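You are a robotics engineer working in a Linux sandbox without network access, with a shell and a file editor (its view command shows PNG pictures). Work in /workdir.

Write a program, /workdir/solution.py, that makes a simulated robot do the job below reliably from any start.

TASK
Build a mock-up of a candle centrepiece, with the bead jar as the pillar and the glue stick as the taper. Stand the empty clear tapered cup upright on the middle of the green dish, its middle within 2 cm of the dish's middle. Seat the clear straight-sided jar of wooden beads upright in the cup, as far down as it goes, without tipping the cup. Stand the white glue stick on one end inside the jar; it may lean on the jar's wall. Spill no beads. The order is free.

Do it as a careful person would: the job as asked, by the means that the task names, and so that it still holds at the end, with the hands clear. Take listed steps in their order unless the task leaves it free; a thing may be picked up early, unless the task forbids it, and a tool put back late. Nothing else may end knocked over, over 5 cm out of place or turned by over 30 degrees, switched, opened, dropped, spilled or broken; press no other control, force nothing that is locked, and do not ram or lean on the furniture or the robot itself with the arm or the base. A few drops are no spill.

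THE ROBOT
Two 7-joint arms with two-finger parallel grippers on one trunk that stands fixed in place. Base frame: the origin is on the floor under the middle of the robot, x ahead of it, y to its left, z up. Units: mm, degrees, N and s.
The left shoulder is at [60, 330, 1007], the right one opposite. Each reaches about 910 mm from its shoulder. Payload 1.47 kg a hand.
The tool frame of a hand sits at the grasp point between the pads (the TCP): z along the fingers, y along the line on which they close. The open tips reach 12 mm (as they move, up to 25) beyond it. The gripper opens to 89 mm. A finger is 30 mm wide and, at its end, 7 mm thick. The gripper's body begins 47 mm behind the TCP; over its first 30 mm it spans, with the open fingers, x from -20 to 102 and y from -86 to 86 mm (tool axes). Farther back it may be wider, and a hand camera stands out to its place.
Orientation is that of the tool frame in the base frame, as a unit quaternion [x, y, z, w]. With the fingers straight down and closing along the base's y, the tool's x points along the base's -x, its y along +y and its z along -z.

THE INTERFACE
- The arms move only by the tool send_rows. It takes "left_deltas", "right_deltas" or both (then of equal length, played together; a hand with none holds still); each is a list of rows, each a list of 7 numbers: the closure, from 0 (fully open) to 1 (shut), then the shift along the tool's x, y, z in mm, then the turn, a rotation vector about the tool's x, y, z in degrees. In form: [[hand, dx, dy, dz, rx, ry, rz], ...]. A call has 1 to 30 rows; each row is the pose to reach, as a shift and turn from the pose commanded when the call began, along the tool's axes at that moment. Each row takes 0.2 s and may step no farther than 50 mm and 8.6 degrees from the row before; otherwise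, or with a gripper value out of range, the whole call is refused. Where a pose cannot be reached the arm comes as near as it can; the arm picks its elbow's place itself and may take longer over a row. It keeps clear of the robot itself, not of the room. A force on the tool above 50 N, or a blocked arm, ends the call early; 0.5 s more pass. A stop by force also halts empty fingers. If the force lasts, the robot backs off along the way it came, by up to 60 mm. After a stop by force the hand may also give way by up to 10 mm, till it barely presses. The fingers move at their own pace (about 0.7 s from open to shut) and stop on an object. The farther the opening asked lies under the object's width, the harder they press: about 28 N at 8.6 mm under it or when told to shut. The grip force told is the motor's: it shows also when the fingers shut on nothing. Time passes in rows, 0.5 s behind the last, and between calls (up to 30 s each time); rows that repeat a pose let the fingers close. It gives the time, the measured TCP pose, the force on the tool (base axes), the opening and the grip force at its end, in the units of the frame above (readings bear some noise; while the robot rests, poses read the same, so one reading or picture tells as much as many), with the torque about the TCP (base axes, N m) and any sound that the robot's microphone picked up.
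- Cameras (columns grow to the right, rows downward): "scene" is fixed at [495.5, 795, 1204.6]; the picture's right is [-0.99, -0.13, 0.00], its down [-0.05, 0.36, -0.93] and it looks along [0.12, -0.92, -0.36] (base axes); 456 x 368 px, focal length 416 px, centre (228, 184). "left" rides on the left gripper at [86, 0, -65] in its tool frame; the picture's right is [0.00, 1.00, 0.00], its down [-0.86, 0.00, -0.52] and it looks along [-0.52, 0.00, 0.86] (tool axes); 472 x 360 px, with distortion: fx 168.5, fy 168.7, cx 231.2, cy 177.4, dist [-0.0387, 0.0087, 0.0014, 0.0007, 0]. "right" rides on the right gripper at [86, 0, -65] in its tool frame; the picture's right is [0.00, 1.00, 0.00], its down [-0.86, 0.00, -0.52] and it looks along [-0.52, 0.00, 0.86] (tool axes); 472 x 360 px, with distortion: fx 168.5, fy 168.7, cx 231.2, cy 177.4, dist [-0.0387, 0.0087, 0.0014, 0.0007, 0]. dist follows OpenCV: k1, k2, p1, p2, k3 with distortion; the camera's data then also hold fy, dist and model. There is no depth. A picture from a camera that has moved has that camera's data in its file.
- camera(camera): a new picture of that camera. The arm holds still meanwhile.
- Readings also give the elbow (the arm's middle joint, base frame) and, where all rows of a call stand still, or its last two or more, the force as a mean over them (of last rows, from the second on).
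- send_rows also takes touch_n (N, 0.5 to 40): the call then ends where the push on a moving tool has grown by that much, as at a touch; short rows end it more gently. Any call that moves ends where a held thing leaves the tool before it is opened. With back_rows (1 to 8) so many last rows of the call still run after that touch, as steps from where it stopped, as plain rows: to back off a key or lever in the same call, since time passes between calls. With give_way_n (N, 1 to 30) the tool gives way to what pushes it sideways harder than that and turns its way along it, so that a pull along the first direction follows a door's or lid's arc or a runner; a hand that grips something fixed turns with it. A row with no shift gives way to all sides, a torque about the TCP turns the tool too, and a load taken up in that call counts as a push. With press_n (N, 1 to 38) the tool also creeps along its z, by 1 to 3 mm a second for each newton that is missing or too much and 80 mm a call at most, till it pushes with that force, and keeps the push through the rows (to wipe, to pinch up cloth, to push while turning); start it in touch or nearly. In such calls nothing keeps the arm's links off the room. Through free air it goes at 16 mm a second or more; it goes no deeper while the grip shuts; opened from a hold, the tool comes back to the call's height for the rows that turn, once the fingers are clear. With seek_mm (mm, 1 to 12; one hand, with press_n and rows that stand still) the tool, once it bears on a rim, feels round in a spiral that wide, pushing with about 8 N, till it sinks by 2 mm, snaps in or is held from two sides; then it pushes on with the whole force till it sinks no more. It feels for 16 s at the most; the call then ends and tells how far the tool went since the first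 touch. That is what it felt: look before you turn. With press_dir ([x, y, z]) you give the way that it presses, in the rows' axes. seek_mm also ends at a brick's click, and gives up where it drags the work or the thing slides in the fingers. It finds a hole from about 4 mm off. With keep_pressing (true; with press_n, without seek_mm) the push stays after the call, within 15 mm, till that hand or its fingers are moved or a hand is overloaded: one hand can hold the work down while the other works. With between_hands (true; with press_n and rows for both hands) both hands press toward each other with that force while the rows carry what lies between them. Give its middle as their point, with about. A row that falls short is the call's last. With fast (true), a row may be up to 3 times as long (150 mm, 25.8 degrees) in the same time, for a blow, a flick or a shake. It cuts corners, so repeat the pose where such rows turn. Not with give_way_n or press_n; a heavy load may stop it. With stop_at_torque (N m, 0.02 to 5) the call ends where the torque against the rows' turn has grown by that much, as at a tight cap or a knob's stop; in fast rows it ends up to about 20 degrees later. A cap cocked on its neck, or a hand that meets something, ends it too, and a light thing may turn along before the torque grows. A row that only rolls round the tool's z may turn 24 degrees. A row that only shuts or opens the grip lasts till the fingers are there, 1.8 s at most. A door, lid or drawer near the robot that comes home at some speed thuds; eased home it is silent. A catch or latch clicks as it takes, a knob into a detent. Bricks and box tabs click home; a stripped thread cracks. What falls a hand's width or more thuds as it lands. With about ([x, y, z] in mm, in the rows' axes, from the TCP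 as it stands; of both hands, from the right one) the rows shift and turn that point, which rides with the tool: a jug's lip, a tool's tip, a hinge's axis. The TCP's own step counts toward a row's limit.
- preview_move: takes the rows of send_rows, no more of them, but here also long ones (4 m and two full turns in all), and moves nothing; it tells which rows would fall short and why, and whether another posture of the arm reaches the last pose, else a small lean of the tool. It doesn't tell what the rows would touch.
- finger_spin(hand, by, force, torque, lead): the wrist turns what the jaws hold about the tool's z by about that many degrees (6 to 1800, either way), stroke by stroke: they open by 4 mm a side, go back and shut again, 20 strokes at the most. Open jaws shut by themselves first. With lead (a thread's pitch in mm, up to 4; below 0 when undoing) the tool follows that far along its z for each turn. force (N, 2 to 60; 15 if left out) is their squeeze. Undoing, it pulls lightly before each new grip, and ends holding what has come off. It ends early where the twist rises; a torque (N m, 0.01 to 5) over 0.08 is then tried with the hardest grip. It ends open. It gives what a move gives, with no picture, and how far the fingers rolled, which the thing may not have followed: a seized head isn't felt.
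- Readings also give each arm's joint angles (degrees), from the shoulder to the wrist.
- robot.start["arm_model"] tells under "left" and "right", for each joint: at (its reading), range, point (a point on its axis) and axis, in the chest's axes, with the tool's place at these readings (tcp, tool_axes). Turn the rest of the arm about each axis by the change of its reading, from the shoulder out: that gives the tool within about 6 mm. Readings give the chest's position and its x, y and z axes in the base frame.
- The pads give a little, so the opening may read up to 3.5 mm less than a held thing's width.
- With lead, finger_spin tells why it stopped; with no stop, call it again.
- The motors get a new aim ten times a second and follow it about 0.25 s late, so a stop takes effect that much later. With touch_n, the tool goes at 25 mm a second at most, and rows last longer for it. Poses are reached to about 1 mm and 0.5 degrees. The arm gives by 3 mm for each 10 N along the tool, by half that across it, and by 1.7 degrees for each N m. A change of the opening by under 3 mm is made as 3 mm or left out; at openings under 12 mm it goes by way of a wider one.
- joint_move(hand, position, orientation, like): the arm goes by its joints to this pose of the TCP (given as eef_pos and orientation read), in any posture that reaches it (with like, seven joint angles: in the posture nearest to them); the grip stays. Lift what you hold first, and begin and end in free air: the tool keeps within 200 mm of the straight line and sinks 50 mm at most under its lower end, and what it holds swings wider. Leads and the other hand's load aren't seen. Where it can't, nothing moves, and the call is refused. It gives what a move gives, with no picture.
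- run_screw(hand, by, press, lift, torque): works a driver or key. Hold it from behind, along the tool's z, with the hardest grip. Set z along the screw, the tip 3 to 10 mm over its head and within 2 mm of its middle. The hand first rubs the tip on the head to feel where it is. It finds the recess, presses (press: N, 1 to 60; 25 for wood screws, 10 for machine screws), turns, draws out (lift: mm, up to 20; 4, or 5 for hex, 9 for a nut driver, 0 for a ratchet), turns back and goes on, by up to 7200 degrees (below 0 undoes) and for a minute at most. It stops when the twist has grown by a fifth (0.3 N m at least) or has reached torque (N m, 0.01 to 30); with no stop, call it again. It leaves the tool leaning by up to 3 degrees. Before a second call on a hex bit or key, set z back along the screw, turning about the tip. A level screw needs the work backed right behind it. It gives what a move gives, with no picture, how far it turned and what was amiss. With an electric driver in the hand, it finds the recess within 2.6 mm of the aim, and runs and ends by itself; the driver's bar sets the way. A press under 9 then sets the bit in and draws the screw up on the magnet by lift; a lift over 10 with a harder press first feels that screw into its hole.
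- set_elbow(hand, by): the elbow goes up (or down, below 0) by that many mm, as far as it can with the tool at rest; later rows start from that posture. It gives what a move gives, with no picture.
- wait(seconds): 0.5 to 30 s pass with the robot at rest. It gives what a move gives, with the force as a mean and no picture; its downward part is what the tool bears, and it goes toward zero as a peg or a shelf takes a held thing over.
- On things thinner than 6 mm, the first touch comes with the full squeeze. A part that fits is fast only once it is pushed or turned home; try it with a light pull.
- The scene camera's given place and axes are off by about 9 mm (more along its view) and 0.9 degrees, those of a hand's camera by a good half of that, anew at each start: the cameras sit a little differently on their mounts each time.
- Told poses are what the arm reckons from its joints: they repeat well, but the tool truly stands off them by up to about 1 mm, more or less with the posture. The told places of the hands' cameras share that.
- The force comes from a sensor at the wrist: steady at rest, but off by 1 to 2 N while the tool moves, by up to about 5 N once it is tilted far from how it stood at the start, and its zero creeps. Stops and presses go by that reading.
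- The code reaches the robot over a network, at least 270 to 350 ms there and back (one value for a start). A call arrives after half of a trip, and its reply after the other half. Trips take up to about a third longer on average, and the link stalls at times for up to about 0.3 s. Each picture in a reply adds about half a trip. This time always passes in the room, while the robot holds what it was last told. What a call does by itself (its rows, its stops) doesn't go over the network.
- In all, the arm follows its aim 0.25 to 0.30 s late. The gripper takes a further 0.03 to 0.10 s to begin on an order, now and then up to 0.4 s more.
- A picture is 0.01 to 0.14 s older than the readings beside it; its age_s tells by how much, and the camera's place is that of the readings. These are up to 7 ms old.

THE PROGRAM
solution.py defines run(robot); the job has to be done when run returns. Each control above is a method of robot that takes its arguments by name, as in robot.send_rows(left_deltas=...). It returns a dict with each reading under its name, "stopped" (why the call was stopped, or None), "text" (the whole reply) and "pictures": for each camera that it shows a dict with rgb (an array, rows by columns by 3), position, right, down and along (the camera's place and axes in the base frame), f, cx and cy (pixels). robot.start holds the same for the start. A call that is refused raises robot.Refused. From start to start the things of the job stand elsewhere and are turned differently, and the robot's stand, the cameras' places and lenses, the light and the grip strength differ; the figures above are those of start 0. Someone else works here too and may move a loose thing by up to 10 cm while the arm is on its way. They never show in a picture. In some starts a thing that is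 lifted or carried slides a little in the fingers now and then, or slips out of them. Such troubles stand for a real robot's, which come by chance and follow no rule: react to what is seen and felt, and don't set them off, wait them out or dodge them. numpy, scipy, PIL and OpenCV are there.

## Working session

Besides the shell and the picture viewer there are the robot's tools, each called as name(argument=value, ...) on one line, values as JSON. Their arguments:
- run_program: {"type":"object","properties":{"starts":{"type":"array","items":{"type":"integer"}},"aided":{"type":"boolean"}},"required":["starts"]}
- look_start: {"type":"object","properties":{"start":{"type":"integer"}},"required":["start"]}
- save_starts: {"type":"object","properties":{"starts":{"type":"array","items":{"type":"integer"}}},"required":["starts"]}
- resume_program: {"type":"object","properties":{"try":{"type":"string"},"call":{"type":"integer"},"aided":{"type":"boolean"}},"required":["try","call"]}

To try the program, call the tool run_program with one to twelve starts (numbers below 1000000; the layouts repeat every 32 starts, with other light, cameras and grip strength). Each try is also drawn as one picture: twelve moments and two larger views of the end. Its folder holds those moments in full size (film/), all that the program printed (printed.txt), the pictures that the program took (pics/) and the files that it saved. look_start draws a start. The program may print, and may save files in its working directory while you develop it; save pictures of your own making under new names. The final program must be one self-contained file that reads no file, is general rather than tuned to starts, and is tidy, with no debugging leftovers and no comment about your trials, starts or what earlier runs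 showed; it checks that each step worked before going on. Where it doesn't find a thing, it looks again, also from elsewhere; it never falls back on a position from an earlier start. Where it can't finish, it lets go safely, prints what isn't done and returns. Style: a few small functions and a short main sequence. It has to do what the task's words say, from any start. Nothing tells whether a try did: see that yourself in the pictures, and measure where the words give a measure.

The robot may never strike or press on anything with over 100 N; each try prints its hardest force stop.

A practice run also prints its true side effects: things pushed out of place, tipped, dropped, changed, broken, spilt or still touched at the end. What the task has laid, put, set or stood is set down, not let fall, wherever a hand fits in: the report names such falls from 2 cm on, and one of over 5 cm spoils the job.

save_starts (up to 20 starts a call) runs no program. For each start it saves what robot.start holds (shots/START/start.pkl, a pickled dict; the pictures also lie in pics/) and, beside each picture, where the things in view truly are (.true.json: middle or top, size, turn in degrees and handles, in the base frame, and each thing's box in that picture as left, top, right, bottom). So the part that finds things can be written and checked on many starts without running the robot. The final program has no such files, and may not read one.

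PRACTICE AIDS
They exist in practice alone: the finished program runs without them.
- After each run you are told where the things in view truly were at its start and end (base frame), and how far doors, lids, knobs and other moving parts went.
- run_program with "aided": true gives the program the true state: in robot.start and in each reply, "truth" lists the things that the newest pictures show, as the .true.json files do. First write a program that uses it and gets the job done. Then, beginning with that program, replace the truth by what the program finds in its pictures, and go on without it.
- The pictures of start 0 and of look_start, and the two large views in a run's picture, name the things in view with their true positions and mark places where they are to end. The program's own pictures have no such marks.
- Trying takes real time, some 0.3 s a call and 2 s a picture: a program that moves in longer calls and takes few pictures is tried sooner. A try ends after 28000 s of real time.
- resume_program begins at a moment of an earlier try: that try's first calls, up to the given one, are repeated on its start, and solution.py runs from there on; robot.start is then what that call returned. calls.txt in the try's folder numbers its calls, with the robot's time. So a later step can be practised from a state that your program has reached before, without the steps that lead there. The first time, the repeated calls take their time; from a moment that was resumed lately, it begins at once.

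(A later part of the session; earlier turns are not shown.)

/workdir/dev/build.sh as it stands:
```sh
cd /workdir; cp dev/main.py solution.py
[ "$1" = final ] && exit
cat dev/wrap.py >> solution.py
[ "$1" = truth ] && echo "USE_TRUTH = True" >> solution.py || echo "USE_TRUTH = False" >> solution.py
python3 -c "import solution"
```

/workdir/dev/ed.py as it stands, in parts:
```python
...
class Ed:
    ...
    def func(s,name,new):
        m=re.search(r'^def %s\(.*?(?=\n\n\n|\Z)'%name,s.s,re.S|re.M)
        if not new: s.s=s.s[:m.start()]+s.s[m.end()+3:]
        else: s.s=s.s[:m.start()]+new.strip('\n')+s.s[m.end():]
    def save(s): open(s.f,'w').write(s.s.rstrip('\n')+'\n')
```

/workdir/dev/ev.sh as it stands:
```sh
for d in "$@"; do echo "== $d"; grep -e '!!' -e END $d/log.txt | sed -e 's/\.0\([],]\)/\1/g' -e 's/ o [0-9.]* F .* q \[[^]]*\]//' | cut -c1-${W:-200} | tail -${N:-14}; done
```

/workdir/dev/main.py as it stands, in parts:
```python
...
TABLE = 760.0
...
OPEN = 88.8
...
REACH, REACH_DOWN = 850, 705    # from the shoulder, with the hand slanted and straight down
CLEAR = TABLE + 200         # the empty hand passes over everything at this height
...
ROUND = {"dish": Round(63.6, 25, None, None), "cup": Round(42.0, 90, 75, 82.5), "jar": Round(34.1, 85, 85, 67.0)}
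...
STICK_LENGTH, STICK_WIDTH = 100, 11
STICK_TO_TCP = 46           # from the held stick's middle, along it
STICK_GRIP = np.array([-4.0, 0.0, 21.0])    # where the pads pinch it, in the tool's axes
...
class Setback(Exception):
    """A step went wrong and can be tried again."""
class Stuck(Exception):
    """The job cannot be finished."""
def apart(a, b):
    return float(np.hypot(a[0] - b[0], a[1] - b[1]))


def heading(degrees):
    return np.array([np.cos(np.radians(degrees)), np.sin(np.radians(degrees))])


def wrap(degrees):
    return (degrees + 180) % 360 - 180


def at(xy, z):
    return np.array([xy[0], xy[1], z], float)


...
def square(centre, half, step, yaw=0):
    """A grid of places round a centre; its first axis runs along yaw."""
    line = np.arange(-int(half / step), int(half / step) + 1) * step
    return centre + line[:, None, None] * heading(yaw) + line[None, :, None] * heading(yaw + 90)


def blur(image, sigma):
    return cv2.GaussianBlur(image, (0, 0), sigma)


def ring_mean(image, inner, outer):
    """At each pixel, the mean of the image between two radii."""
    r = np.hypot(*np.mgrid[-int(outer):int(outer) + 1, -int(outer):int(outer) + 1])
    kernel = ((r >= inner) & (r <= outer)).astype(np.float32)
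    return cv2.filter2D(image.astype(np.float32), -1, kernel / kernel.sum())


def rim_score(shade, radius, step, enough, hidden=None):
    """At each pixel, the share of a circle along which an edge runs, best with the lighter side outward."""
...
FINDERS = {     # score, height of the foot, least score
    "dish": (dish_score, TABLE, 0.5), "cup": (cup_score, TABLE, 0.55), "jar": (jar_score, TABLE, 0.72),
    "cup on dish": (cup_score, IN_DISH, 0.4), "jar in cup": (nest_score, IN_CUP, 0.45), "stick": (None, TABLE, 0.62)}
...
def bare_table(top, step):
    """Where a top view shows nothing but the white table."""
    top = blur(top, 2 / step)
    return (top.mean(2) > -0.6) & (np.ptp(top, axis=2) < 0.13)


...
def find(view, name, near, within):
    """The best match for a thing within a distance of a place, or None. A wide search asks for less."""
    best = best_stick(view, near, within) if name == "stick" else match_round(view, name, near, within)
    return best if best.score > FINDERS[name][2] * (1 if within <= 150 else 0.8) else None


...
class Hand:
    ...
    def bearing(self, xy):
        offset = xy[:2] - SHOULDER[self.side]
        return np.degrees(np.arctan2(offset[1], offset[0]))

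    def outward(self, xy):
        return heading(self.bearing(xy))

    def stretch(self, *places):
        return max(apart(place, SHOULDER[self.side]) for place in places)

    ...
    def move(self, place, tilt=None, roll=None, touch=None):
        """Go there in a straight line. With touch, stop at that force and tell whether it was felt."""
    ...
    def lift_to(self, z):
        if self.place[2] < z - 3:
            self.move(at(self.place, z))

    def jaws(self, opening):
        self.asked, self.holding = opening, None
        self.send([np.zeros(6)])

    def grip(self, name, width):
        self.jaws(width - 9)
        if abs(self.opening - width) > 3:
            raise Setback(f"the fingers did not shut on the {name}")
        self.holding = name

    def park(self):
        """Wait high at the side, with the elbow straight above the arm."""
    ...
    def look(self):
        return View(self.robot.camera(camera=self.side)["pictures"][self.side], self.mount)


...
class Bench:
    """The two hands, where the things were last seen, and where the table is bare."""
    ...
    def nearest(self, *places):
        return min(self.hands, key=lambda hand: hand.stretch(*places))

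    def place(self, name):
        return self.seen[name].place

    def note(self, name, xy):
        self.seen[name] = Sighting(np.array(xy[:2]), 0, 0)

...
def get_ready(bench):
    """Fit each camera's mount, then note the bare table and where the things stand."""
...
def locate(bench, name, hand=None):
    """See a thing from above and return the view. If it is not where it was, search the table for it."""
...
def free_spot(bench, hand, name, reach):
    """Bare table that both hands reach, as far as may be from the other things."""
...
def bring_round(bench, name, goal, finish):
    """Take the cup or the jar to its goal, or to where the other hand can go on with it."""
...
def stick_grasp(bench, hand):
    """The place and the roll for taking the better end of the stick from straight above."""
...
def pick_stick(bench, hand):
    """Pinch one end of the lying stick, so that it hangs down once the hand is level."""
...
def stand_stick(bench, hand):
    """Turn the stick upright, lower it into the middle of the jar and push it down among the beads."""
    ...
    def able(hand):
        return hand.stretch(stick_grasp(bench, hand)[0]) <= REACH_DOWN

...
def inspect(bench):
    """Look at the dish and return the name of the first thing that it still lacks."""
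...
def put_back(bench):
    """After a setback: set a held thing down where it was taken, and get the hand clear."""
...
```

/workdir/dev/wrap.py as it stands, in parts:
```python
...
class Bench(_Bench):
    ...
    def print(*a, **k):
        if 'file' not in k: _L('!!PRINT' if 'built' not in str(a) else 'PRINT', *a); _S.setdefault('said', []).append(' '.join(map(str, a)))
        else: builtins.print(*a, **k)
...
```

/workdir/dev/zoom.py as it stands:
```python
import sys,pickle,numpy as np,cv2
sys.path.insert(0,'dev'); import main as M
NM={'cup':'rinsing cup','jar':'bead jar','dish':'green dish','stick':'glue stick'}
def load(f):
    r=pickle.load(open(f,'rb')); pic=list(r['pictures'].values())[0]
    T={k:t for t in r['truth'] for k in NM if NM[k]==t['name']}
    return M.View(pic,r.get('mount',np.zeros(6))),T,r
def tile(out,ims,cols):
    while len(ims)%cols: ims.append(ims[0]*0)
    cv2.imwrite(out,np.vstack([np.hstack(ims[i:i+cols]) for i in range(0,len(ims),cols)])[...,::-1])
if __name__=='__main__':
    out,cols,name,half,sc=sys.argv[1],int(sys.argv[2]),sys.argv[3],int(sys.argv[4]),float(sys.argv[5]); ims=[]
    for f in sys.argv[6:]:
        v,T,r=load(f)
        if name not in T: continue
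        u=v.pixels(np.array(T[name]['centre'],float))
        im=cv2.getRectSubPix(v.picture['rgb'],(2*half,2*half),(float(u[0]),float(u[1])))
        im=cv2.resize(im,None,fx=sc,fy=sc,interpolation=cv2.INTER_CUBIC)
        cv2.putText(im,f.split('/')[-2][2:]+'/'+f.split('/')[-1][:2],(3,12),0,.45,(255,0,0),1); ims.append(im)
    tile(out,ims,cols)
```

```bash
cd /workdir && export OMP_NUM_THREADS=1 && python3 - <<'E'
import sys; sys.path.insert(0,'dev'); from ed import Ed
e=Ed()
e.func('cup_score','''
def cup_score(view, grid, step, foot):
    """The cup is a disc a little greener than the table round it; the outline of a dish is not its rim."""
    top = view.top(grid, foot + ROUND["cup"].height)
    tint = blur(top[..., 1] - top[..., 0], 1.0)
    coloured = tint > 0.11
    outline = cv2.morphologyEx(coloured.astype(np.uint8), cv2.MORPH_GRADIENT, np.ones((3, 3))) > 0
    rim = rim_score(top[..., :2].mean(2), ROUND["cup"].radius, step, 0.008, outline | (top.mean(2) < -1.1))
    if foot > TABLE:
        return rim
    bare = bare_table(top, step)
    inside, outside = (ring_mean(tint * bare, a / step, b / step) / (ring_mean(bare, a / step, b / step) + 0.01)
                       for a, b in ((0, 38), (46, 62)))
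    return rim * (0.8 + 0.2 * np.clip((inside - outside) / 0.015, -1, 1)) * (1 - 0.8 * ring_mean(~bare, 0, 38 / step))
''')
e.rep("np.arange(-10, 36.0)","np.arange(36.0)")
e.save()
E
python3 dev/evf.py cup 'runs/00[789]_*'
```

```text
absent bring_round.locate            n 41 | false max 0.35 (09s11/25) 
absent bring_round.pick_round        n 50 | false max 0.32 (09s9/14) 
bring_round.jar_into_cup             n 30 true min 0.24 (09s11/75) p10 0.24 med 0.47 err [-0.5 -2. ] sd [1.4 2.7] max 5.8 | false max 0.55 (08s8/21) BEATEN 15
bring_round.locate d45               n 23 true min 0.64 (09s11/08) p10 0.95 med 0.97 err [0.4 0.5] sd [0.7 0.6] max 2.0 | false max 0.47 (09s29/12) 
bring_round.pick_round d0            n  9 true min 0.44 (08s8/10) p10 0.47 med 0.56 err [1.8 1.5] sd [1.8 1.7] max 5.4 | false max 0.65 (08s6/10) 
bring_round.pick_round d45           n 19 true min 0.84 (09s11/10) p10 0.86 med 0.96 err [0.2 0.4] sd [0.7 0.5] max 1.4 | false max 0.69 (08s29/13) 
bring_round.pick_round d90           n  2 true min 0.45 (08s3/09) p10 0.47 med 0.57 err [0. 0.] sd [0. 0.] max 0.0 | false max 0.31 (09s11/09) 
inspect                              n 25 true min 0.50 (09s11/113) p10 0.54 med 0.69 err [-0.2  0.3] sd [0.8 0.4] max 2.2 | false max 0.49 (09s29/16) 
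inspect.locate                       n 11 true min 0.73 (08s8/12) p10 0.74 med 0.79 err [-0.6  0.3] sd [0.8 0.8] max 2.0 | false max 0.56 (08s8/16) 
inspect.locate absent                n  9 | false max 0.51 (08s29/07) 
survey                               n 54 true min 0.25 (09s11/03) p10 0.46 med 0.64 err [-0.1  0.3] sd [1.8 2. ] max 7.2 | false max 0.42 (09s12/10) BEATEN 1
```

```bash
cd /workdir && export OMP_NUM_THREADS=1 && python3 - <<'E'
import sys; sys.path.insert(0,'dev'); from ed import Ed
e=Ed()
e.rep('''    """See the cup from beside it, then lower the jar into it, allowing for how the jar hangs in the fingers."""''',
'''    """Check from beside the dish that it is still there, then lower the jar into the cup,
    allowing for how the jar hangs in the fingers."""''')
e.rep('''    sighting = find(view, "cup on dish", cup, 25)
    if not sighting or apart(sighting.place, cup) > 6 or not find(view, "dish", bench.place("dish"), 8):
        raise Setback("the cup has moved")
    cup = (cup + sighting.place) / 2
''','''    if not find(view, "dish", bench.place("dish"), 8) or find(view, "cup", cup, 110, beyond=70):
        raise Setback("the cup or the dish has moved")
''')
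e.rep('''    view = hand.look()
    if not find(view, "dish", bench.place("dish"), 8) or find(view, "cup", cup, 110, beyond=70):
        raise Setback("the cup or the dish has moved")
''','''    if not find(hand.look(), "dish", bench.place("dish"), 8):
        raise Setback("the dish has moved")
''')
e.func('pick_stick','''
def pinch_stick(hand, xy, tilt, roll):
    """Feel for the table astride the lying stick and pinch it."""
    xy = xy - STICK_GRIP[2] * np.sin(np.radians(tilt)) * hand.outward(xy)
    hand.move(at(xy, CLEAR), tilt, roll)
    hand.jaws(24 if tilt else 34)
    hand.move(at(xy, TABLE + 45))
    if not hand.move(at(xy, TABLE + 14), touch=3) or hand.place[2] > TABLE + 29 + tilt / 4:
        raise Setback("the fingers did not come down on the table")
    hand.move(at(xy, hand.place[2] + (0.5 if tilt else 1.5)))
    hand.grip("stick", STICK_WIDTH)


def let_stick_go(bench, hand, middle):
    bench.note("stick", middle)
    hand.jaws(34)
    hand.lift_to(TABLE + 70)
    hand.jaws(OPEN)


def draw_stick_in(bench, hand):
    """A leaning hand reaches farther: move the stick to where a hand can take it from straight above."""
    stick = bench.seen["stick"]
    xy = min((stick.place + end * heading(stick.yaw) for end in (-25, 25)), key=hand.stretch)
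    tilt = (hand.stretch(xy) - REACH_DOWN) / 3.5 + 3
    if tilt > 23:
        raise Stuck("the stick lies out of reach")
    pinch_stick(hand, xy, tilt, (hand.bearing(xy) - stick.yaw + 90) % 180 - 90)
    level, way = hand.place[2], (REACH_DOWN - 35 - hand.stretch(xy)) * hand.outward(xy)
    hand.move(at(hand.place[:2] + way / 10, level + 5))
    hand.move(at(hand.place[:2] + way, level + 1))
    let_stick_go(bench, hand, stick.place + way)
''')
e.rep('''    bench.note("stick", spot)
    hand.jaws(34)
    hand.lift_to(TABLE + 70)
    hand.jaws(OPEN)
''','''    let_stick_go(bench, hand, spot)
''')
e.rep('''        raise Stuck("the stick lies out of reach")
    hand = min(filter''','''        hand = bench.nearest(bench.place("stick"))
        locate(bench, "stick", hand)
        return None if able(hand) else draw_stick_in(bench, hand)
    hand = min(filter''')
e.rep('''    pick_stick(bench, hand)
    if direct:''','''    xy, roll = stick_grasp(bench, hand)
    pinch_stick(hand, xy, 0, roll)
    hand.lift_to(TABLE + 80)
    if direct:''')
e.rep('''    hand.jaws(OPEN)
    hand.lift_to(CLEAR)


def run''','''    hand.jaws(min(hand.opening + 15, OPEN))
    hand.lift_to(CLEAR)
    hand.jaws(OPEN)


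def run''')
e.save()
E
grep -h "find dish w8" runs/009_*/log.txt | cut -c1-100 | awk 'NR%3==0'; python3 dev/evf.py dish 'runs/00[89]_*'; python3 dev/evf.py nest 'runs/00[89]_*'; python3 dev/evf.py jar 'runs/00[89]_*'; grep -n -e MOVED -e REFUSED -e PRINT runs/009_start13/log.txt | cut -c1-200
```

```text
 123.0     find dish w8: ([686.5, 202.8], 0, 0.86) err [ 0.5 -2.2]
 123.0     find dish w8: ([696.2, 168.6], 0, 0.84) err [0.2 2.6]
bring_round.cup_onto_dish d0         n 15 true min 0.96 (09s11/11) p10 0.98 med 0.99 err [0.2 0.1] sd [0.7 0.4] max 1.4 | false max 0.16 (09s10/10) 
bring_round.jar_into_cup d0 jar      n 14 true min 0.04 (08s5/18) p10 0.05 med 0.13 err [-0.5  0.2] sd [1.2 1.5] max 4.2 | false max 0.05 (08s4/18) 
bring_round.jar_into_cup d150        n 28 true min 0.71 (08s3/18) p10 0.78 med 0.81 err [0.7 0.6] sd [1.  1.6] max 4.0 | false max 0.20 (08s29/26) 
bring_round.locate d150              n  8 true min 0.54 (09s9/08) p10 0.57 med 0.61 err [ 1.4 -0.1] sd [1.5 0.9] max 3.6 | false max 0.16 (09s9/08) 
bring_stick.locate d150 jar          n  1 true min 0.75 (08s0/28) p10 0.75 med 0.75 err [ 1.3 -0.6] sd [0. 0.] max 1.4 | false max 0.13 (08s0/28) 
bring_stick.stand_stick d0 jar       n 23 true min 0.00 (08s6/35) p10 0.01 med 0.05 err [0.2 0.5] sd [2.5 2.8] max 5.7 | false max 0.10 (08s3/26) BEATEN 9
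bring_stick.stand_stick d150 jar     n  6 true min 0.88 (08s7/29) p10 0.88 med 0.92 err [0.7 0.6] sd [1.1 0.9] max 3.2 | false max 0.20 (08s7/29) 
inspect d0 jar                       n 10 true min 0.94 (08s0/35) p10 0.95 med 0.99 err [1.1 0.5] sd [1.3 0.8] max 3.6 | false max 0.14 (08s3/30) 
inspect d100                         n 25 true min 0.95 (09s11/64) p10 0.95 med 0.97 err [1.1 1.7] sd [0.7 1. ] max 3.2 | false max 0.16 (09s11/36) 
inspect d50 jar                      n  7 true min 0.99 (08s7/34) p10 0.99 med 0.99 err [-0.7  1. ] sd [0.8 0.6] max 2.2 | false max 0.10 (08s8/24) 
inspect.locate d100                  n 20 true min 0.99 (08s7/18) p10 0.99 med 0.99 err [-0.1  0.5] sd [1.2 0.7] max 2.2 | false max 0.16 (08s3/13) 
inspect.locate d100 jar              n 17 true min 0.71 (08s3/29) p10 0.84 med 0.89 err [0.1 0.6] sd [1.1 0.7] max 2.8 | false max 0.18 (08s29/28) 
inspect.locate d50                   n 34 true min 0.96 (09s11/76) p10 0.97 med 0.98 err [1.  0.6] sd [0.7 0.7] max 3.2 | false max 0.16 (09s2/07) 
inspect.locate d50 jar               n 15 true min 0.66 (09s29/22) p10 0.70 med 0.77 err [0.9 0.2] sd [1.5 1.2] max 3.2 | false max 0.16 (09s2/23) 
survey                               n 30 true min 0.70 (09s12/09) p10 0.77 med 0.99 err [1. 0.] sd [1.6 1.1] max 4.5 | false max 0.18 (09s10/03) 
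inspect                              n 17 true min 0.79 (08s3/30) p10 0.83 med 0.86 err [-0.7  0.4] sd [0.7 0.7] max 2.2 | false max -9.00 (08s0/20) 
inspect.locate                       n 15 true min 0.67 (09s10/18) p10 0.72 med 0.77 err [-0.8 -0.2] sd [1.2 1.2] max 3.6 | false max -9.00 (09s10/18) 
inspect.locate absent                n 34 | false max 0.01 (09s10/11) 
absent bring_round.locate            n 20 | false max 0.49 (09s11/08) 
absent bring_round.pick_round        n 27 | false max 0.34 (09s11/09) 
bring_round.locate d45               n 36 true min 0.89 (09s11/90) p10 0.91 med 0.97 err [-0.5  0.7] sd [0.8 0.7] max 2.2 | false max 0.46 (08s3/14) 
bring_round.pick_round d0            n 11 true min 0.85 (08s8/19) p10 0.86 med 0.91 err [0.2 0.2] sd [0.6 0.7] max 1.4 | false max 0.43 (08s6/15) 
bring_round.pick_round d45           n 37 true min 0.58 (08s3/10) p10 0.93 med 0.97 err [-1.1  0.9] sd [0.7 1. ] max 6.0 | false max 0.51 (08s3/15) 
survey                               n 38 true min 0.65 (09s12/10) p10 0.69 med 0.78 err [ 0.1 -0.3] sd [1.5 1.8] max 6.3 | false max 0.62 (08s6/06) 
130: 223.4 !!MOVED stick [669.0, 3.0, 765.0] -> [714.0, 53.0, 766.0] tilt 90 yaw -180.0 -2.0 move/pick_stick/bring_stick
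135: 228.4 !!PRINT Trying again: the fingers did not shut on the stick.
136: 230.3 !!MOVED stick [714.0, 53.0, 766.0] -> [755.0, 51.0, 766.0] tilt 90 yaw -2.0 -2.0 jaws/put_back
151: 249.1 !!PRINT Stopping: the stick lies out of reach.
155: 257.0 !!PRINT Not in place: stick
```

```bash
cd /workdir && export OMP_NUM_THREADS=1 && python3 - <<'E'
import sys; sys.path.insert(0,'dev'); from ed import Ed
e=Ed()
e.func('let_stick_go','')
e.func('draw_stick_in','')
e.func('stick_grasp','''
def end_grasp(bench, hand):
    """The grasp from straight above at the better end of the stick, so that it hangs down once the hand is level."""
    stick, choices = bench.seen["stick"], []
    for yaw in (stick.yaw, stick.yaw + 180):
        xy = stick.place + heading(yaw) * STICK_TO_TCP
        roll = wrap(hand.bearing(xy) - yaw)
        crowded = max(0, 130 - min(apart(xy + d * heading(yaw), bench.place("jar")) for d in (0, 40, 80)))
        cost = 3 * max(hand.stretch(xy), REACH_DOWN - 20) + 0.2 * abs(roll) + 3 * crowded + 500 * (abs(roll) > 165)
        choices.append((cost, Grasp(xy, 0, roll)))
    return min(choices, key=lambda choice: choice[0])[1]


def far_grasp(bench, hand):
    """A leaning grasp, which reaches farther but serves only to lay the stick down nearer."""
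    stick = bench.seen["stick"]
    xy = min((stick.place + end * heading(stick.yaw) for end in (-25, 25)), key=hand.stretch)
    tilt = max(hand.stretch(xy) - REACH_DOWN, 0) / 3.5 + 2
    if tilt > 23:
        raise Stuck("the stick lies out of reach")
    xy = xy - STICK_GRIP[2] * np.sin(np.radians(tilt)) * hand.outward(xy)
    return Grasp(xy, tilt, (hand.bearing(xy) - stick.yaw + 90) % 180 - 90)
''')
e.func('pinch_stick','''
def pick_stick(hand, grasp):
    """Feel for the table astride the lying stick, pinch the stick and lift it."""
    hand.move(at(grasp.place, CLEAR), grasp.tilt, grasp.roll)
    hand.jaws(34 - grasp.tilt / 2)
    hand.move(at(grasp.place, TABLE + 45))
    if not hand.move(at(grasp.place, TABLE + 14), touch=3) or hand.place[2] > TABLE + 29 + grasp.tilt / 4:
        raise Setback("the fingers did not come down on the table")
    hand.move(at(grasp.place, hand.place[2] + 1.5 - grasp.tilt / 15))
    hand.grip("stick", STICK_WIDTH)
    hand.taken = grasp
    hand.lift_to(TABLE + 80)
''')
e.func('lay_stick','''
def lay_stick(bench, hand, grasp):
    hand.move(at(grasp.place, hand.place[2]), grasp.tilt, grasp.roll)
    hand.move(at(grasp.place, TABLE + 26 + grasp.tilt / 5), touch=12)
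    bench.note("stick", hand.place - hand.attitude.apply([STICK_TO_TCP, 0, 0]))
    hand.jaws(34 - grasp.tilt / 2)
    hand.lift_to(TABLE + 70)
    hand.jaws(OPEN)
''')
e.func('bring_stick','''
def bring_stick(bench):
    """Take the stick to the jar, or to where a hand can go on with it."""
    def able(hand):
        return hand.stretch(end_grasp(bench, hand).place) <= REACH_DOWN

    locate(bench, "stick")
    stick, jar = bench.place("stick"), bench.place("jar")
    hand = min(filter(able, bench.hands), key=lambda hand: hand.stretch(jar), default=bench.nearest(stick))
    direct = able(hand) and hand.stretch(jar) <= REACH + 10
    spot = None if direct else free_spot(bench, hand, "stick", REACH_DOWN)
    if hand is not bench.active or not direct:
        locate(bench, "stick", hand)
    if apart(bench.place("stick"), stick) > 10:
        return
    grasp = end_grasp(bench, hand) if direct or able(hand) else far_grasp(bench, hand)
    pick_stick(hand, grasp)
    if direct:
        stand_stick(bench, hand)
    elif grasp.tilt:
        lay_stick(bench, hand, grasp._replace(place=spot))
    else:
        xy = spot + (0, STICK_TO_TCP * hand.sign)
        lay_stick(bench, hand, Grasp(xy, 0, hand.bearing(xy) - 90 * hand.sign))
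''')
e.rep('''            yaw = min((bench.seen[name].yaw + turn for turn in (0, 180)),
                      key=lambda yaw: hand.stretch(bench.place(name) + heading(yaw)))
            lay_stick(bench, hand, bench.place(name), yaw)
''','''            lay_stick(bench, hand, hand.taken)
''')
e.rep("self.asked, self.holding, self.lost = OPEN, None, None","self.asked, self.holding, self.taken, self.lost = OPEN, None, None, None")
e.rep('''FINGER_HALF = 15
''','''FINGER_HALF = 15

Sighting = namedtuple("Sighting", "place yaw score")
Grasp = namedtuple("Grasp", "place tilt roll")
''')
e.rep('''Sighting = namedtuple("Sighting", "place yaw score")
FINDERS''','FINDERS')
e.func('run','''
def build(bench):
    """Do the next missing step till none is left."""
    get_ready(bench)
    for _ in range(20):
        try:
            bench.missing = inspect(bench)
            if bench.missing == "cup":
                bring_round(bench, "cup", "dish", cup_onto_dish)
            elif bench.missing == "jar":
                bring_round(bench, "jar", "cup", jar_into_cup)
            elif bench.missing == "stick":
                bring_stick(bench)
            else:
                return
        except Setback as setback:
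            print(f"Trying again: {setback}.")
            put_back(bench)
    raise Stuck("too many tries")


def run(robot):
    bench = Bench(robot)
    try:
        build(bench)
        print("The centrepiece is built.")
    except (Setback, Stuck, robot.Refused) as reason:
        print(f"Stopping: {reason}. Not in place: {', '.join(STEPS[STEPS.index(bench.missing):])}.")
    with suppress(Setback, robot.Refused):
        put_back(bench)
        bench.active.park()
''')
e.rep('''UP = np.array([0.0, 0.0, 1.0])
''','''STEPS = ("cup", "jar", "stick")
UP = np.array([0.0, 0.0, 1.0])
''')
e.rep('''        self.active = None
        self.seen = {}''','''        self.active = self.hands[0]
        self.missing = STEPS[0]
        self.seen = {}''')
e.rep("if self.active not in (None, hand):","if hand is not self.active:")
e.save()
E
bash dev/build.sh dev
```

```text
(no output)
```

run_program(starts=[11,12,13,14,15,16,17,18,19,20], aided=true)

```text
start 11: the program ran to its end; ended at 278 s after 118 calls; force stops 0; side effects: none; picture: runs/010_start11/film.png
truly, at the start (base frame, mm): rinsing cup middle [565.0, -35.0, 805.0], turned -171.0 degrees; green dish middle [580.0, 394.0, 773.0], turned -167.0 degrees; bead jar middle [701.0, -82.0, 803.0], turned 132.0 degrees; glue stick middle [580.0, -200.0, 765.0], turned 0.0 degrees
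truly, at the end (base frame, mm): rinsing cup middle [580.0, 395.0, 809.0], turned -126.0 degrees; green dish middle [580.0, 394.0, 773.0], turned -167.0 degrees; bead jar middle [579.0, 395.0, 843.0], turned 168.0 degrees; glue stick middle [584.0, 378.0, 863.0], turned 31.0 degrees
The centrepiece is built.

start 12: the program ran to its end; ended at 306 s after 140 calls; force stops 0; side effects: none; picture: runs/010_start12/film.png
truly, at the start (base frame, mm): rinsing cup middle [723.0, 107.0, 805.0], turned 2.0 degrees; green dish middle [681.0, 287.0, 773.0], turned -108.0 degrees; bead jar middle [805.0, -127.0, 803.0], turned 79.0 degrees; glue stick middle [630.0, -150.0, 765.0], turned 0.0 degrees
truly, at the end (base frame, mm): rinsing cup middle [682.0, 286.0, 809.0], turned 13.0 degrees; green dish middle [681.0, 287.0, 773.0], turned -108.0 degrees; bead jar middle [681.0, 286.0, 842.0], turned 116.0 degrees; glue stick middle [664.0, 291.0, 859.0], turned 31.0 degrees
The centrepiece is built.

start 13: the program ran to its end; ended at 276 s after 117 calls; force stops 0; side effects: none; picture: runs/010_start13/film.png
truly, at the start (base frame, mm): rinsing cup middle [715.0, -17.0, 805.0], turned -174.0 degrees; green dish middle [739.0, 279.0, 773.0], turned -123.0 degrees; bead jar middle [723.0, -185.0, 803.0], turned -174.0 degrees; glue stick middle [630.0, -200.0, 765.0], turned 0.0 degrees
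truly, at the end (base frame, mm): rinsing cup middle [741.0, 282.0, 809.0], turned -151.0 degrees; green dish middle [739.0, 279.0, 773.0], turned -123.0 degrees; bead jar middle [741.0, 281.0, 844.0], turned -139.0 degrees; glue stick middle [727.0, 271.0, 862.0], turned -111.0 degrees
The centrepiece is built.

start 14: the program ran to its end; ended at 144 s after 70 calls; force stops 0; side effects: none; picture: runs/010_start14/film.png
truly, at the start (base frame, mm): rinsing cup middle [621.0, 55.0, 805.0], turned -75.0 degrees; green dish middle [691.0, 206.0, 773.0], turned 63.0 degrees; bead jar middle [767.0, -273.0, 803.0], turned 24.0 degrees; glue stick middle [630.0, -200.0, 765.0], turned 0.0 degrees
truly, at the end (base frame, mm): rinsing cup middle [692.0, 207.0, 809.0], turned -64.0 degrees; green dish middle [691.0, 206.0, 773.0], turned 63.0 degrees; bead jar middle [692.0, 207.0, 843.0], turned 60.0 degrees; glue stick middle [630.0, -200.0, 765.0], turned 0.0 degrees
The centrepiece is built.

start 15: the program ran to its end; ended at 200 s after 88 calls; force stops 0; side effects: none; picture: runs/010_start15/film.png
truly, at the start (base frame, mm): rinsing cup middle [684.0, 4.0, 805.0], turned 44.0 degrees; green dish middle [700.0, 208.0, 773.0], turned -137.0 degrees; bead jar middle [768.0, -351.0, 803.0], turned 127.0 degrees; glue stick middle [630.0, -250.0, 765.0], turned 0.0 degrees
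truly, at the end (base frame, mm): rinsing cup middle [703.0, 209.0, 809.0], turned 61.0 degrees; green dish middle [700.0, 208.0, 773.0], turned -137.0 degrees; bead jar middle [703.0, 209.0, 843.0], turned 169.0 degrees; glue stick middle [718.0, 212.0, 859.0], turned 34.0 degrees
The centrepiece is built.

start 16: the program ran to its end; ended at 196 s after 87 calls; force stops 0; side effects: none; picture: runs/010_start16/film.png
truly, at the start (base frame, mm): rinsing cup middle [691.0, -35.0, 805.0], turned -15.0 degrees; green dish middle [724.0, 183.0, 773.0], turned 167.0 degrees; bead jar middle [860.0, -337.0, 803.0], turned -46.0 degrees; glue stick middle [680.0, -200.0, 765.0], turned 0.0 degrees
truly, at the end (base frame, mm): rinsing cup middle [726.0, 183.0, 809.0], turned 2.0 degrees; green dish middle [724.0, 183.0, 773.0], turned 167.0 degrees; bead jar middle [726.0, 183.0, 843.0], turned -8.0 degrees; glue stick middle [709.0, 184.0, 859.0], turned 24.0 degrees
The centrepiece is built.

start 17: the program ran to its end; ended at 193 s after 87 calls; force stops 0; side effects: none; picture: runs/010_start17/film.png
truly, at the start (base frame, mm): rinsing cup middle [699.0, -16.0, 805.0], turned 147.0 degrees; green dish middle [697.0, 201.0, 773.0], turned -3.0 degrees; bead jar middle [717.0, -178.0, 803.0], turned 72.0 degrees; glue stick middle [630.0, -200.0, 765.0], turned 0.0 degrees
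truly, at the end (base frame, mm): rinsing cup middle [697.0, 202.0, 809.0], turned 165.0 degrees; green dish middle [697.0, 201.0, 773.0], turned -3.0 degrees; bead jar middle [697.0, 202.0, 843.0], turned 99.0 degrees; glue stick middle [693.0, 186.0, 859.0], turned 27.0 degrees
The centrepiece is built.

start 18: the program ran to its end; ended at 174 s after 87 calls; force stops 0; side effects: none; picture: runs/010_start18/film.png
truly, at the start (base frame, mm): rinsing cup middle [771.0, 63.0, 805.0], turned -17.0 degrees; green dish middle [674.0, 314.0, 773.0], turned -173.0 degrees; bead jar middle [811.0, -108.0, 803.0], turned -24.0 degrees; glue stick middle [680.0, -200.0, 765.0], turned 0.0 degrees
truly, at the end (base frame, mm): rinsing cup middle [677.0, 315.0, 809.0], turned 2.0 degrees; green dish middle [674.0, 314.0, 773.0], turned -173.0 degrees; bead jar middle [677.0, 315.0, 843.0], turned 11.0 degrees; glue stick middle [680.0, -200.0, 765.0], turned 0.0 degrees
The centrepiece is built.

start 19: the program ran to its end; ended at 325 s after 141 calls; force stops 0; side effects: none; picture: runs/010_start19/film.png
truly, at the start (base frame, mm): rinsing cup middle [661.0, -28.0, 805.0], turned 46.0 degrees; green dish middle [695.0, 268.0, 773.0], turned -51.0 degrees; bead jar middle [806.0, -197.0, 803.0], turned 6.0 degrees; glue stick middle [680.0, -150.0, 765.0], turned 0.0 degrees
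truly, at the end (base frame, mm): rinsing cup middle [698.0, 263.0, 809.0], turned 75.0 degrees; green dish middle [695.0, 268.0, 773.0], turned -51.0 degrees; bead jar middle [698.0, 262.0, 842.0], turned 44.0 degrees; glue stick middle [686.0, 249.0, 858.0], turned 4.0 degrees
The centrepiece is built.

start 20: the program ran to its end; ended at 204 s after 89 calls; force stops 0; side effects: none; picture: runs/010_start20/film.png
truly, at the start (base frame, mm): rinsing cup middle [632.0, 79.0, 805.0], turned -85.0 degrees; green dish middle [608.0, 356.0, 773.0], turned -20.0 degrees; bead jar middle [725.0, -80.0, 803.0], turned 71.0 degrees; glue stick middle [580.0, -150.0, 765.0], turned 0.0 degrees
truly, at the end (base frame, mm): rinsing cup middle [606.0, 355.0, 809.0], turned -53.0 degrees; green dish middle [608.0, 356.0, 773.0], turned -20.0 degrees; bead jar middle [604.0, 355.0, 842.0], turned 106.0 degrees; glue stick middle [596.0, 370.0, 857.0], turned -11.0 degrees
The centrepiece is built.
```

```bash
cd /workdir && export OMP_NUM_THREADS=1 && W=170 N=10 bash dev/ev.sh runs/010_* | grep -v END; cat dev/inj.py; L=""; for d in runs/010_start{14,18,11,12,15,16}; do L="$L $(ls $d/*inspect.locate.pkl | tail -1)"; done; python3 dev/zoom.py /tmp/a.png 3 jar 55 4.5 $L
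```

```text
== runs/010_start11
  76.5 !!MOVED cup [565, -35, 805] -> [586, 15, 805] tilt 0 yaw -171.0 -172.0 move/look_over/pick_round
  94.9 #38 l move/set_down/cup_onto_dish [582.1 394.8 839.5] stopped in row 4 (left hand): the force on the tool changed by as much rel [-22.4  -0.4  19.3] tilt 1 !!SLID 
 143.7     find stick w140: None !!MISSED
 182.4 !!MOVED stick [580, -200, 765] -> [576, -201, 766] tilt 90 yaw 0.0 -176.0 jaws/grip/pick_stick
 198.0 #85 r move/lay_stick/bring_stick [619.8 -46.1 788.1] stopped in row 3 (right hand): the force on the tool changed by as muc rel [-46.   -0.3  23.4] tilt 90 !!SLID 
== runs/010_start12
  76.3 !!MOVED cup [723, 107, 805] -> [693, 167, 805] tilt 0 yaw 2.0 1.0 move/look_over/pick_round
== runs/010_start13
 162.7 !!MOVED stick [630, -200, 765] -> [613, -150, 766] tilt 90 yaw 0.0 0.0 move/pick_stick/bring_stick
 164.5 !!PRINT Trying again: the fingers did not come down on the table.
 198.2 !!PRINT Trying again: the left arm did not get there (out of reach).
== runs/010_start14
  76.0 !!MOVED cup [621, 55, 805] -> [683, 93, 805] tilt 0 yaw -75.0 -74.0 move/look_over/pick_round
 134.8     in jar True !!WRONG
== runs/010_start15
== runs/010_start16
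 173.5 #77 r move/stand_stick/bring_stick [ 709.6  167.9 1014.5]  rel [-48.5  -1.7  20.8] tilt 180 !!SLID stick [-1.9 -1.7 -0. ]
== runs/010_start17
 154.0 !!MOVED stick [630, -200, 765] -> [626, -200, 766] tilt 90 yaw 0.0 2.0 jaws/grip/pick_stick
== runs/010_start18
 167.4     in jar True !!WRONG
== runs/010_start19
  79.5 !!MOVED cup [661, -28, 805] -> [717, -72, 805] tilt 0 yaw 46.0 49.0 move/look_over/pick_round
 301.7 #129 l move/stand_stick/bring_stick [ 688.   262.9 1013.2]  rel [-51.9   1.3  20. ] tilt 28 !!SLID stick [ 0.6  2.3 -1. ]
== runs/010_start20
  92.6 #36 l move/set_down/cup_onto_dish [609.8 356.  838.5] stopped in row 4 (left hand): the force on the tool changed by as much rel [-22.8  -0.2  18.9] tilt 0 !!SLID 
 131.0 #57 l move/set_down/jar_into_cup [606.3 355.1 884. ] stopped in row 5 (left hand): the force on the tool changed by as much rel [-31.3   0.1  28.1] tilt 3 !!SLID j
import sys,glob,numpy as np,cv2
sys.path.insert(0,'/workdir/dev'); import main as M; from zoom import load,tile
D=[]
for f in sorted(f for p in sys.argv[1:] for f in glob.glob(p+'/*inspect*.pkl')):
    v,T,r=load(f)
    if 'jar' not in T or T['jar']['centre'][2]<830 or M.apart(T['jar']['centre'],r['arm'][0])>70: continue
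    j=M.find(v,'jar in cup',np.array(T['dish']['centre'][:2]),30).place
    grid=M.square(j,40,1.); D.append((bool('stick' in T and T['stick']['centre'][2]>830),v.top(grid,884.),np.linalg.norm(grid-j,axis=2)))
for ptp,dark,rad,R in [(.3,-1.3,4,29),(.25,-1.1,4,29),(.2,-1.1,4,29),(.25,-1.1,5,29),(.25,-1.1,4,26),(.3,-1.0,5,27),(.25,-.9,4,29),(.2,-.9,4,32)]:
    o={True:[],False:[]}
    for t,top,d in D:
        plain=(np.ptp(top,axis=2)<ptp)&(top[...,1]-top[...,0]<.05)&(top.mean(2)>dark)
        o[t].append(round(float(M.ring_mean(plain&(d<R),0,rad).max()),2))
    print(ptp,dark,rad,R,len(o[True]),sorted(o[True])[:3],len(o[False]),sorted(o[False])[-3:])
```

View /tmp/a.png

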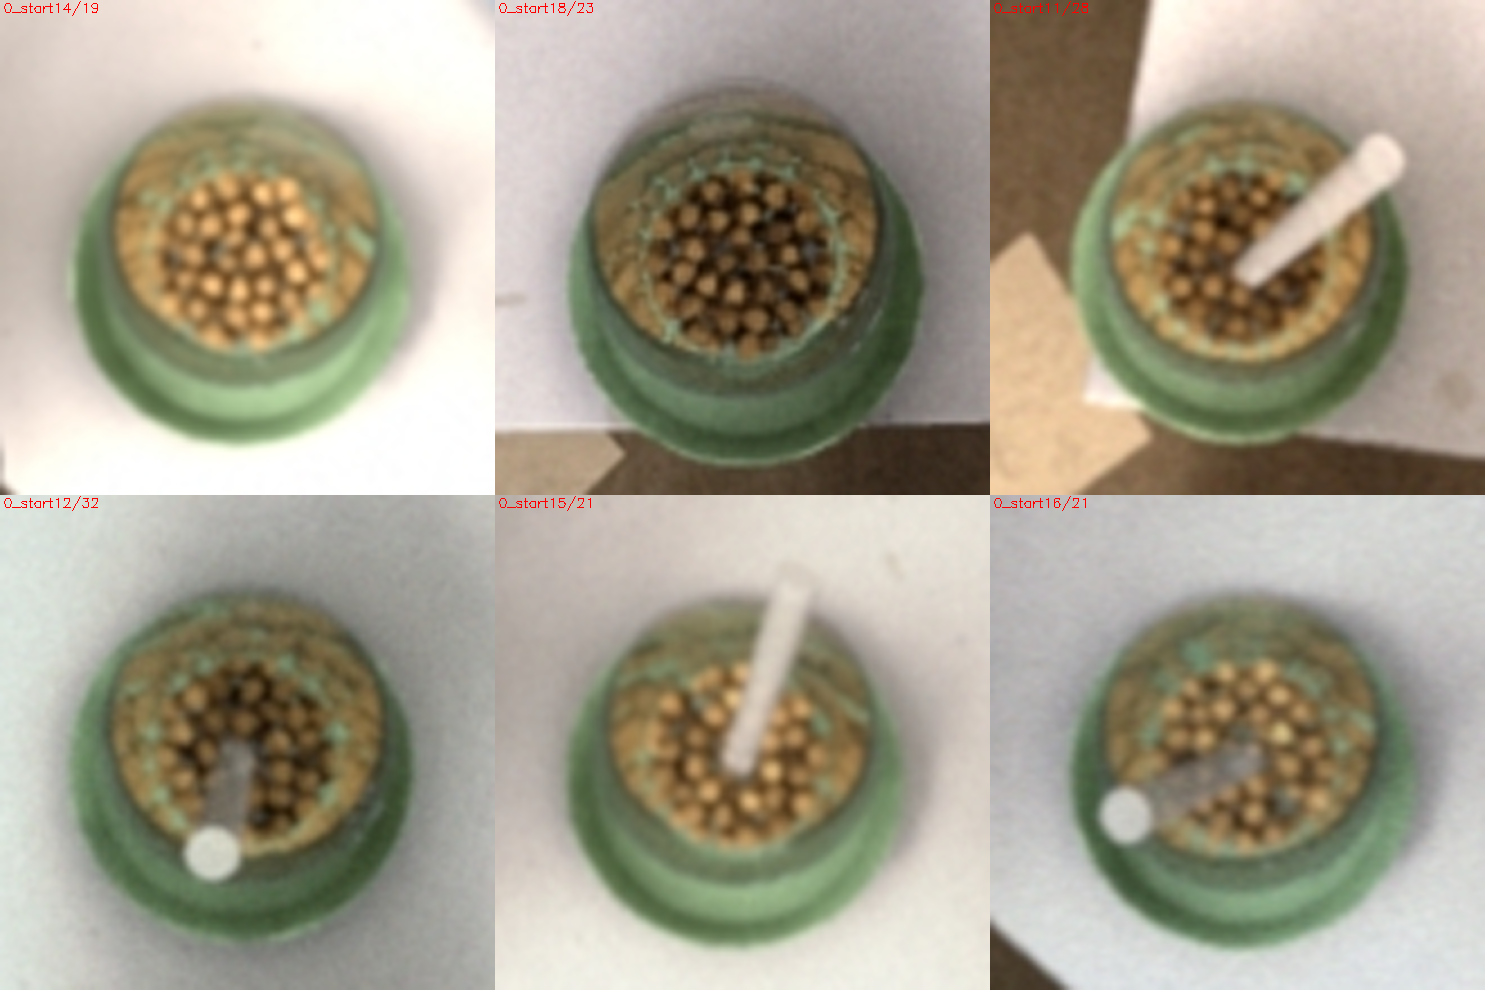

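```bash
cd /workdir && export OMP_NUM_THREADS=1 && cat > dev/inj.py <<'E'
import sys,glob,numpy as np,cv2
sys.path.insert(0,'/workdir/dev'); import main as M; from zoom import load,tile
D=[]
for f in sorted(f for p in sys.argv[1:] for f in glob.glob(p+'/*inspect*.pkl')):
    v,T,r=load(f)
    if 'jar' not in T or T['jar']['centre'][2]<830 or M.apart(T['jar']['centre'],r['arm'][0])>70: continue
    j=M.find(v,'jar in cup',np.array(T['dish']['centre'][:2]),30).place
    grid=M.square(j,40,1.); D.append((bool('stick' in T and T['stick']['centre'][2]>830),v.top(grid,820.),np.linalg.norm(grid-j,axis=2),f))
for ptp,dark,rad,R in [(.3,-1.3,4,26),(.25,-1.1,4,26),(.35,-1.3,4,26),(.35,-1.3,5,26),(.3,-1.3,5,28),(.35,-1.5,5,28),(.4,-1.5,5,28),(.3,-1.5,4,30),(.35,-1.5,4,30)]:
    o={True:[],False:[]}
    for t,top,d,f in D:
        plain=(np.ptp(top,axis=2)<ptp)&(top.mean(2)>dark)
        o[t].append((round(float(M.ring_mean(plain&(d<R),0,rad).max()),2),f[6:8]+f[14:17]))
    print(ptp,dark,rad,R,len(o[True]),sorted(o[True])[:3],len(o[False]),sorted(o[False])[-3:])
E
python3 dev/inj.py 'runs/00[789]_*' 'runs/01*'; grep -n -B12 -A3 "out of reach" runs/010_start13/log.txt | cut -c1-190
```

```text
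0.3 -1.3 4 26 21 [(1.0, '071/3'), (1.0, '071/3'), (1.0, '080/3')] 48 [(0.51, '070/4'), (0.51, '0929/'), (0.51, '0929/')]
0.25 -1.1 4 26 21 [(1.0, '071/3'), (1.0, '071/3'), (1.0, '080/3')] 48 [(0.39, '0929/'), (0.39, '0929/'), (0.43, '1011/')]
0.35 -1.3 4 26 21 [(1.0, '071/3'), (1.0, '071/3'), (1.0, '080/3')] 48 [(0.57, '0929/'), (0.59, '0929/'), (0.63, '1011/')]
0.35 -1.3 5 26 21 [(1.0, '071/3'), (1.0, '071/3'), (1.0, '080/3')] 48 [(0.37, '0929/'), (0.38, '070/2'), (0.38, '1011/')]
0.3 -1.3 5 28 21 [(1.0, '071/3'), (1.0, '071/3'), (1.0, '080/3')] 48 [(0.36, '0929/'), (0.36, '0929/'), (0.36, '1011/')]
0.35 -1.5 5 28 21 [(1.0, '071/3'), (1.0, '071/3'), (1.0, '080/3')] 48 [(0.43, '1011/'), (0.44, '0929/'), (0.47, '070/2')]
0.4 -1.5 5 28 21 [(1.0, '071/3'), (1.0, '071/3'), (1.0, '080/3')] 48 [(0.52, '0929/'), (0.53, '070/2'), (0.53, '1016/')]
0.3 -1.5 4 30 21 [(1.0, '071/3'), (1.0, '071/3'), (1.0, '080/3')] 48 [(0.65, '1011/'), (0.67, '070/2'), (0.69, '070/2')]
0.35 -1.5 4 30 21 [(1.0, '071/3'), (1.0, '071/3'), (1.0, '080/3')] 48 [(0.8, '083/2'), (0.82, '070/4'), (0.82, '070/4')]
113- 180.2 #80 pic 22_l_inspect.locate
114- 180.2     find dish w140: ([739.2, 279.3], 0, 0.76) err [0.2 0.3]
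115- 180.2     find jar in cup w30: ([740.8, 281.1], 0, 0.78) err [-0.2 -0.9]
116- 180.2     in jar False 
117- 185.2 #81 l move/look_over/locate [ 594.2 -169.4  959.4] o 88.9 F [-0.6, -0.6, 0.1] q [ 34  30   8 100 -18   6  14]  
118- 185.2 #82 pic 23_l_bring_stick.locate
119- 185.2     find stick w140: ([614.7, -147.9], 90, 0.96) err [0.7 2.1]
120- 187.8 #83 l move/look_over/locate [ 579.6 -117.8  959.6] o 88.9 F [-0.4, -0.5, 0.4] q [ 32  22   7 112 -18   2  14]  
121- 187.8 #84 pic 24_l_bring_stick.locate
122- 187.8     find stick w140: ([613.7, -145.9], 89, 0.91) err [-0.3  4.1]
123- 193.9 #85 l move/pick_stick/bring_stick [ 597.5 -109.1  960.2] o 88.9 F [-0.4, -0.3, 0.4] q [40 29 -1 86  0 43 66]  
124- 198.2 #86 l move/pick_stick/bring_stick [611.6 -98.7 959.3] o 88.9 F [-0.4, 0.3, 0.2] q [ 40  61  -9  25   8  93 122]  
125: 198.2 !!PRINT Trying again: the left arm did not get there (out of reach).
126- 199.3 #87 l jaws/put_back/build [611.9 -98.3 958.6] o 88.9 F [-0.3, 0.0, 0.1] q [ 40  61  -9  25   8  93 122]  
127- 200.5 #88 l jaws/put_back/build [611.8 -98.3 958.7] o 88.9 F [-0.2, 0.1, 0.0] q [ 40  61  -9  25   8  93 122]  
128- 206.3 #89 l move/look_over/locate [654.   99.3 959.1] o 88.9 F [-0.2, 0.0, 0.3] q [ 26  17  -6 105   3  34  58]  
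```

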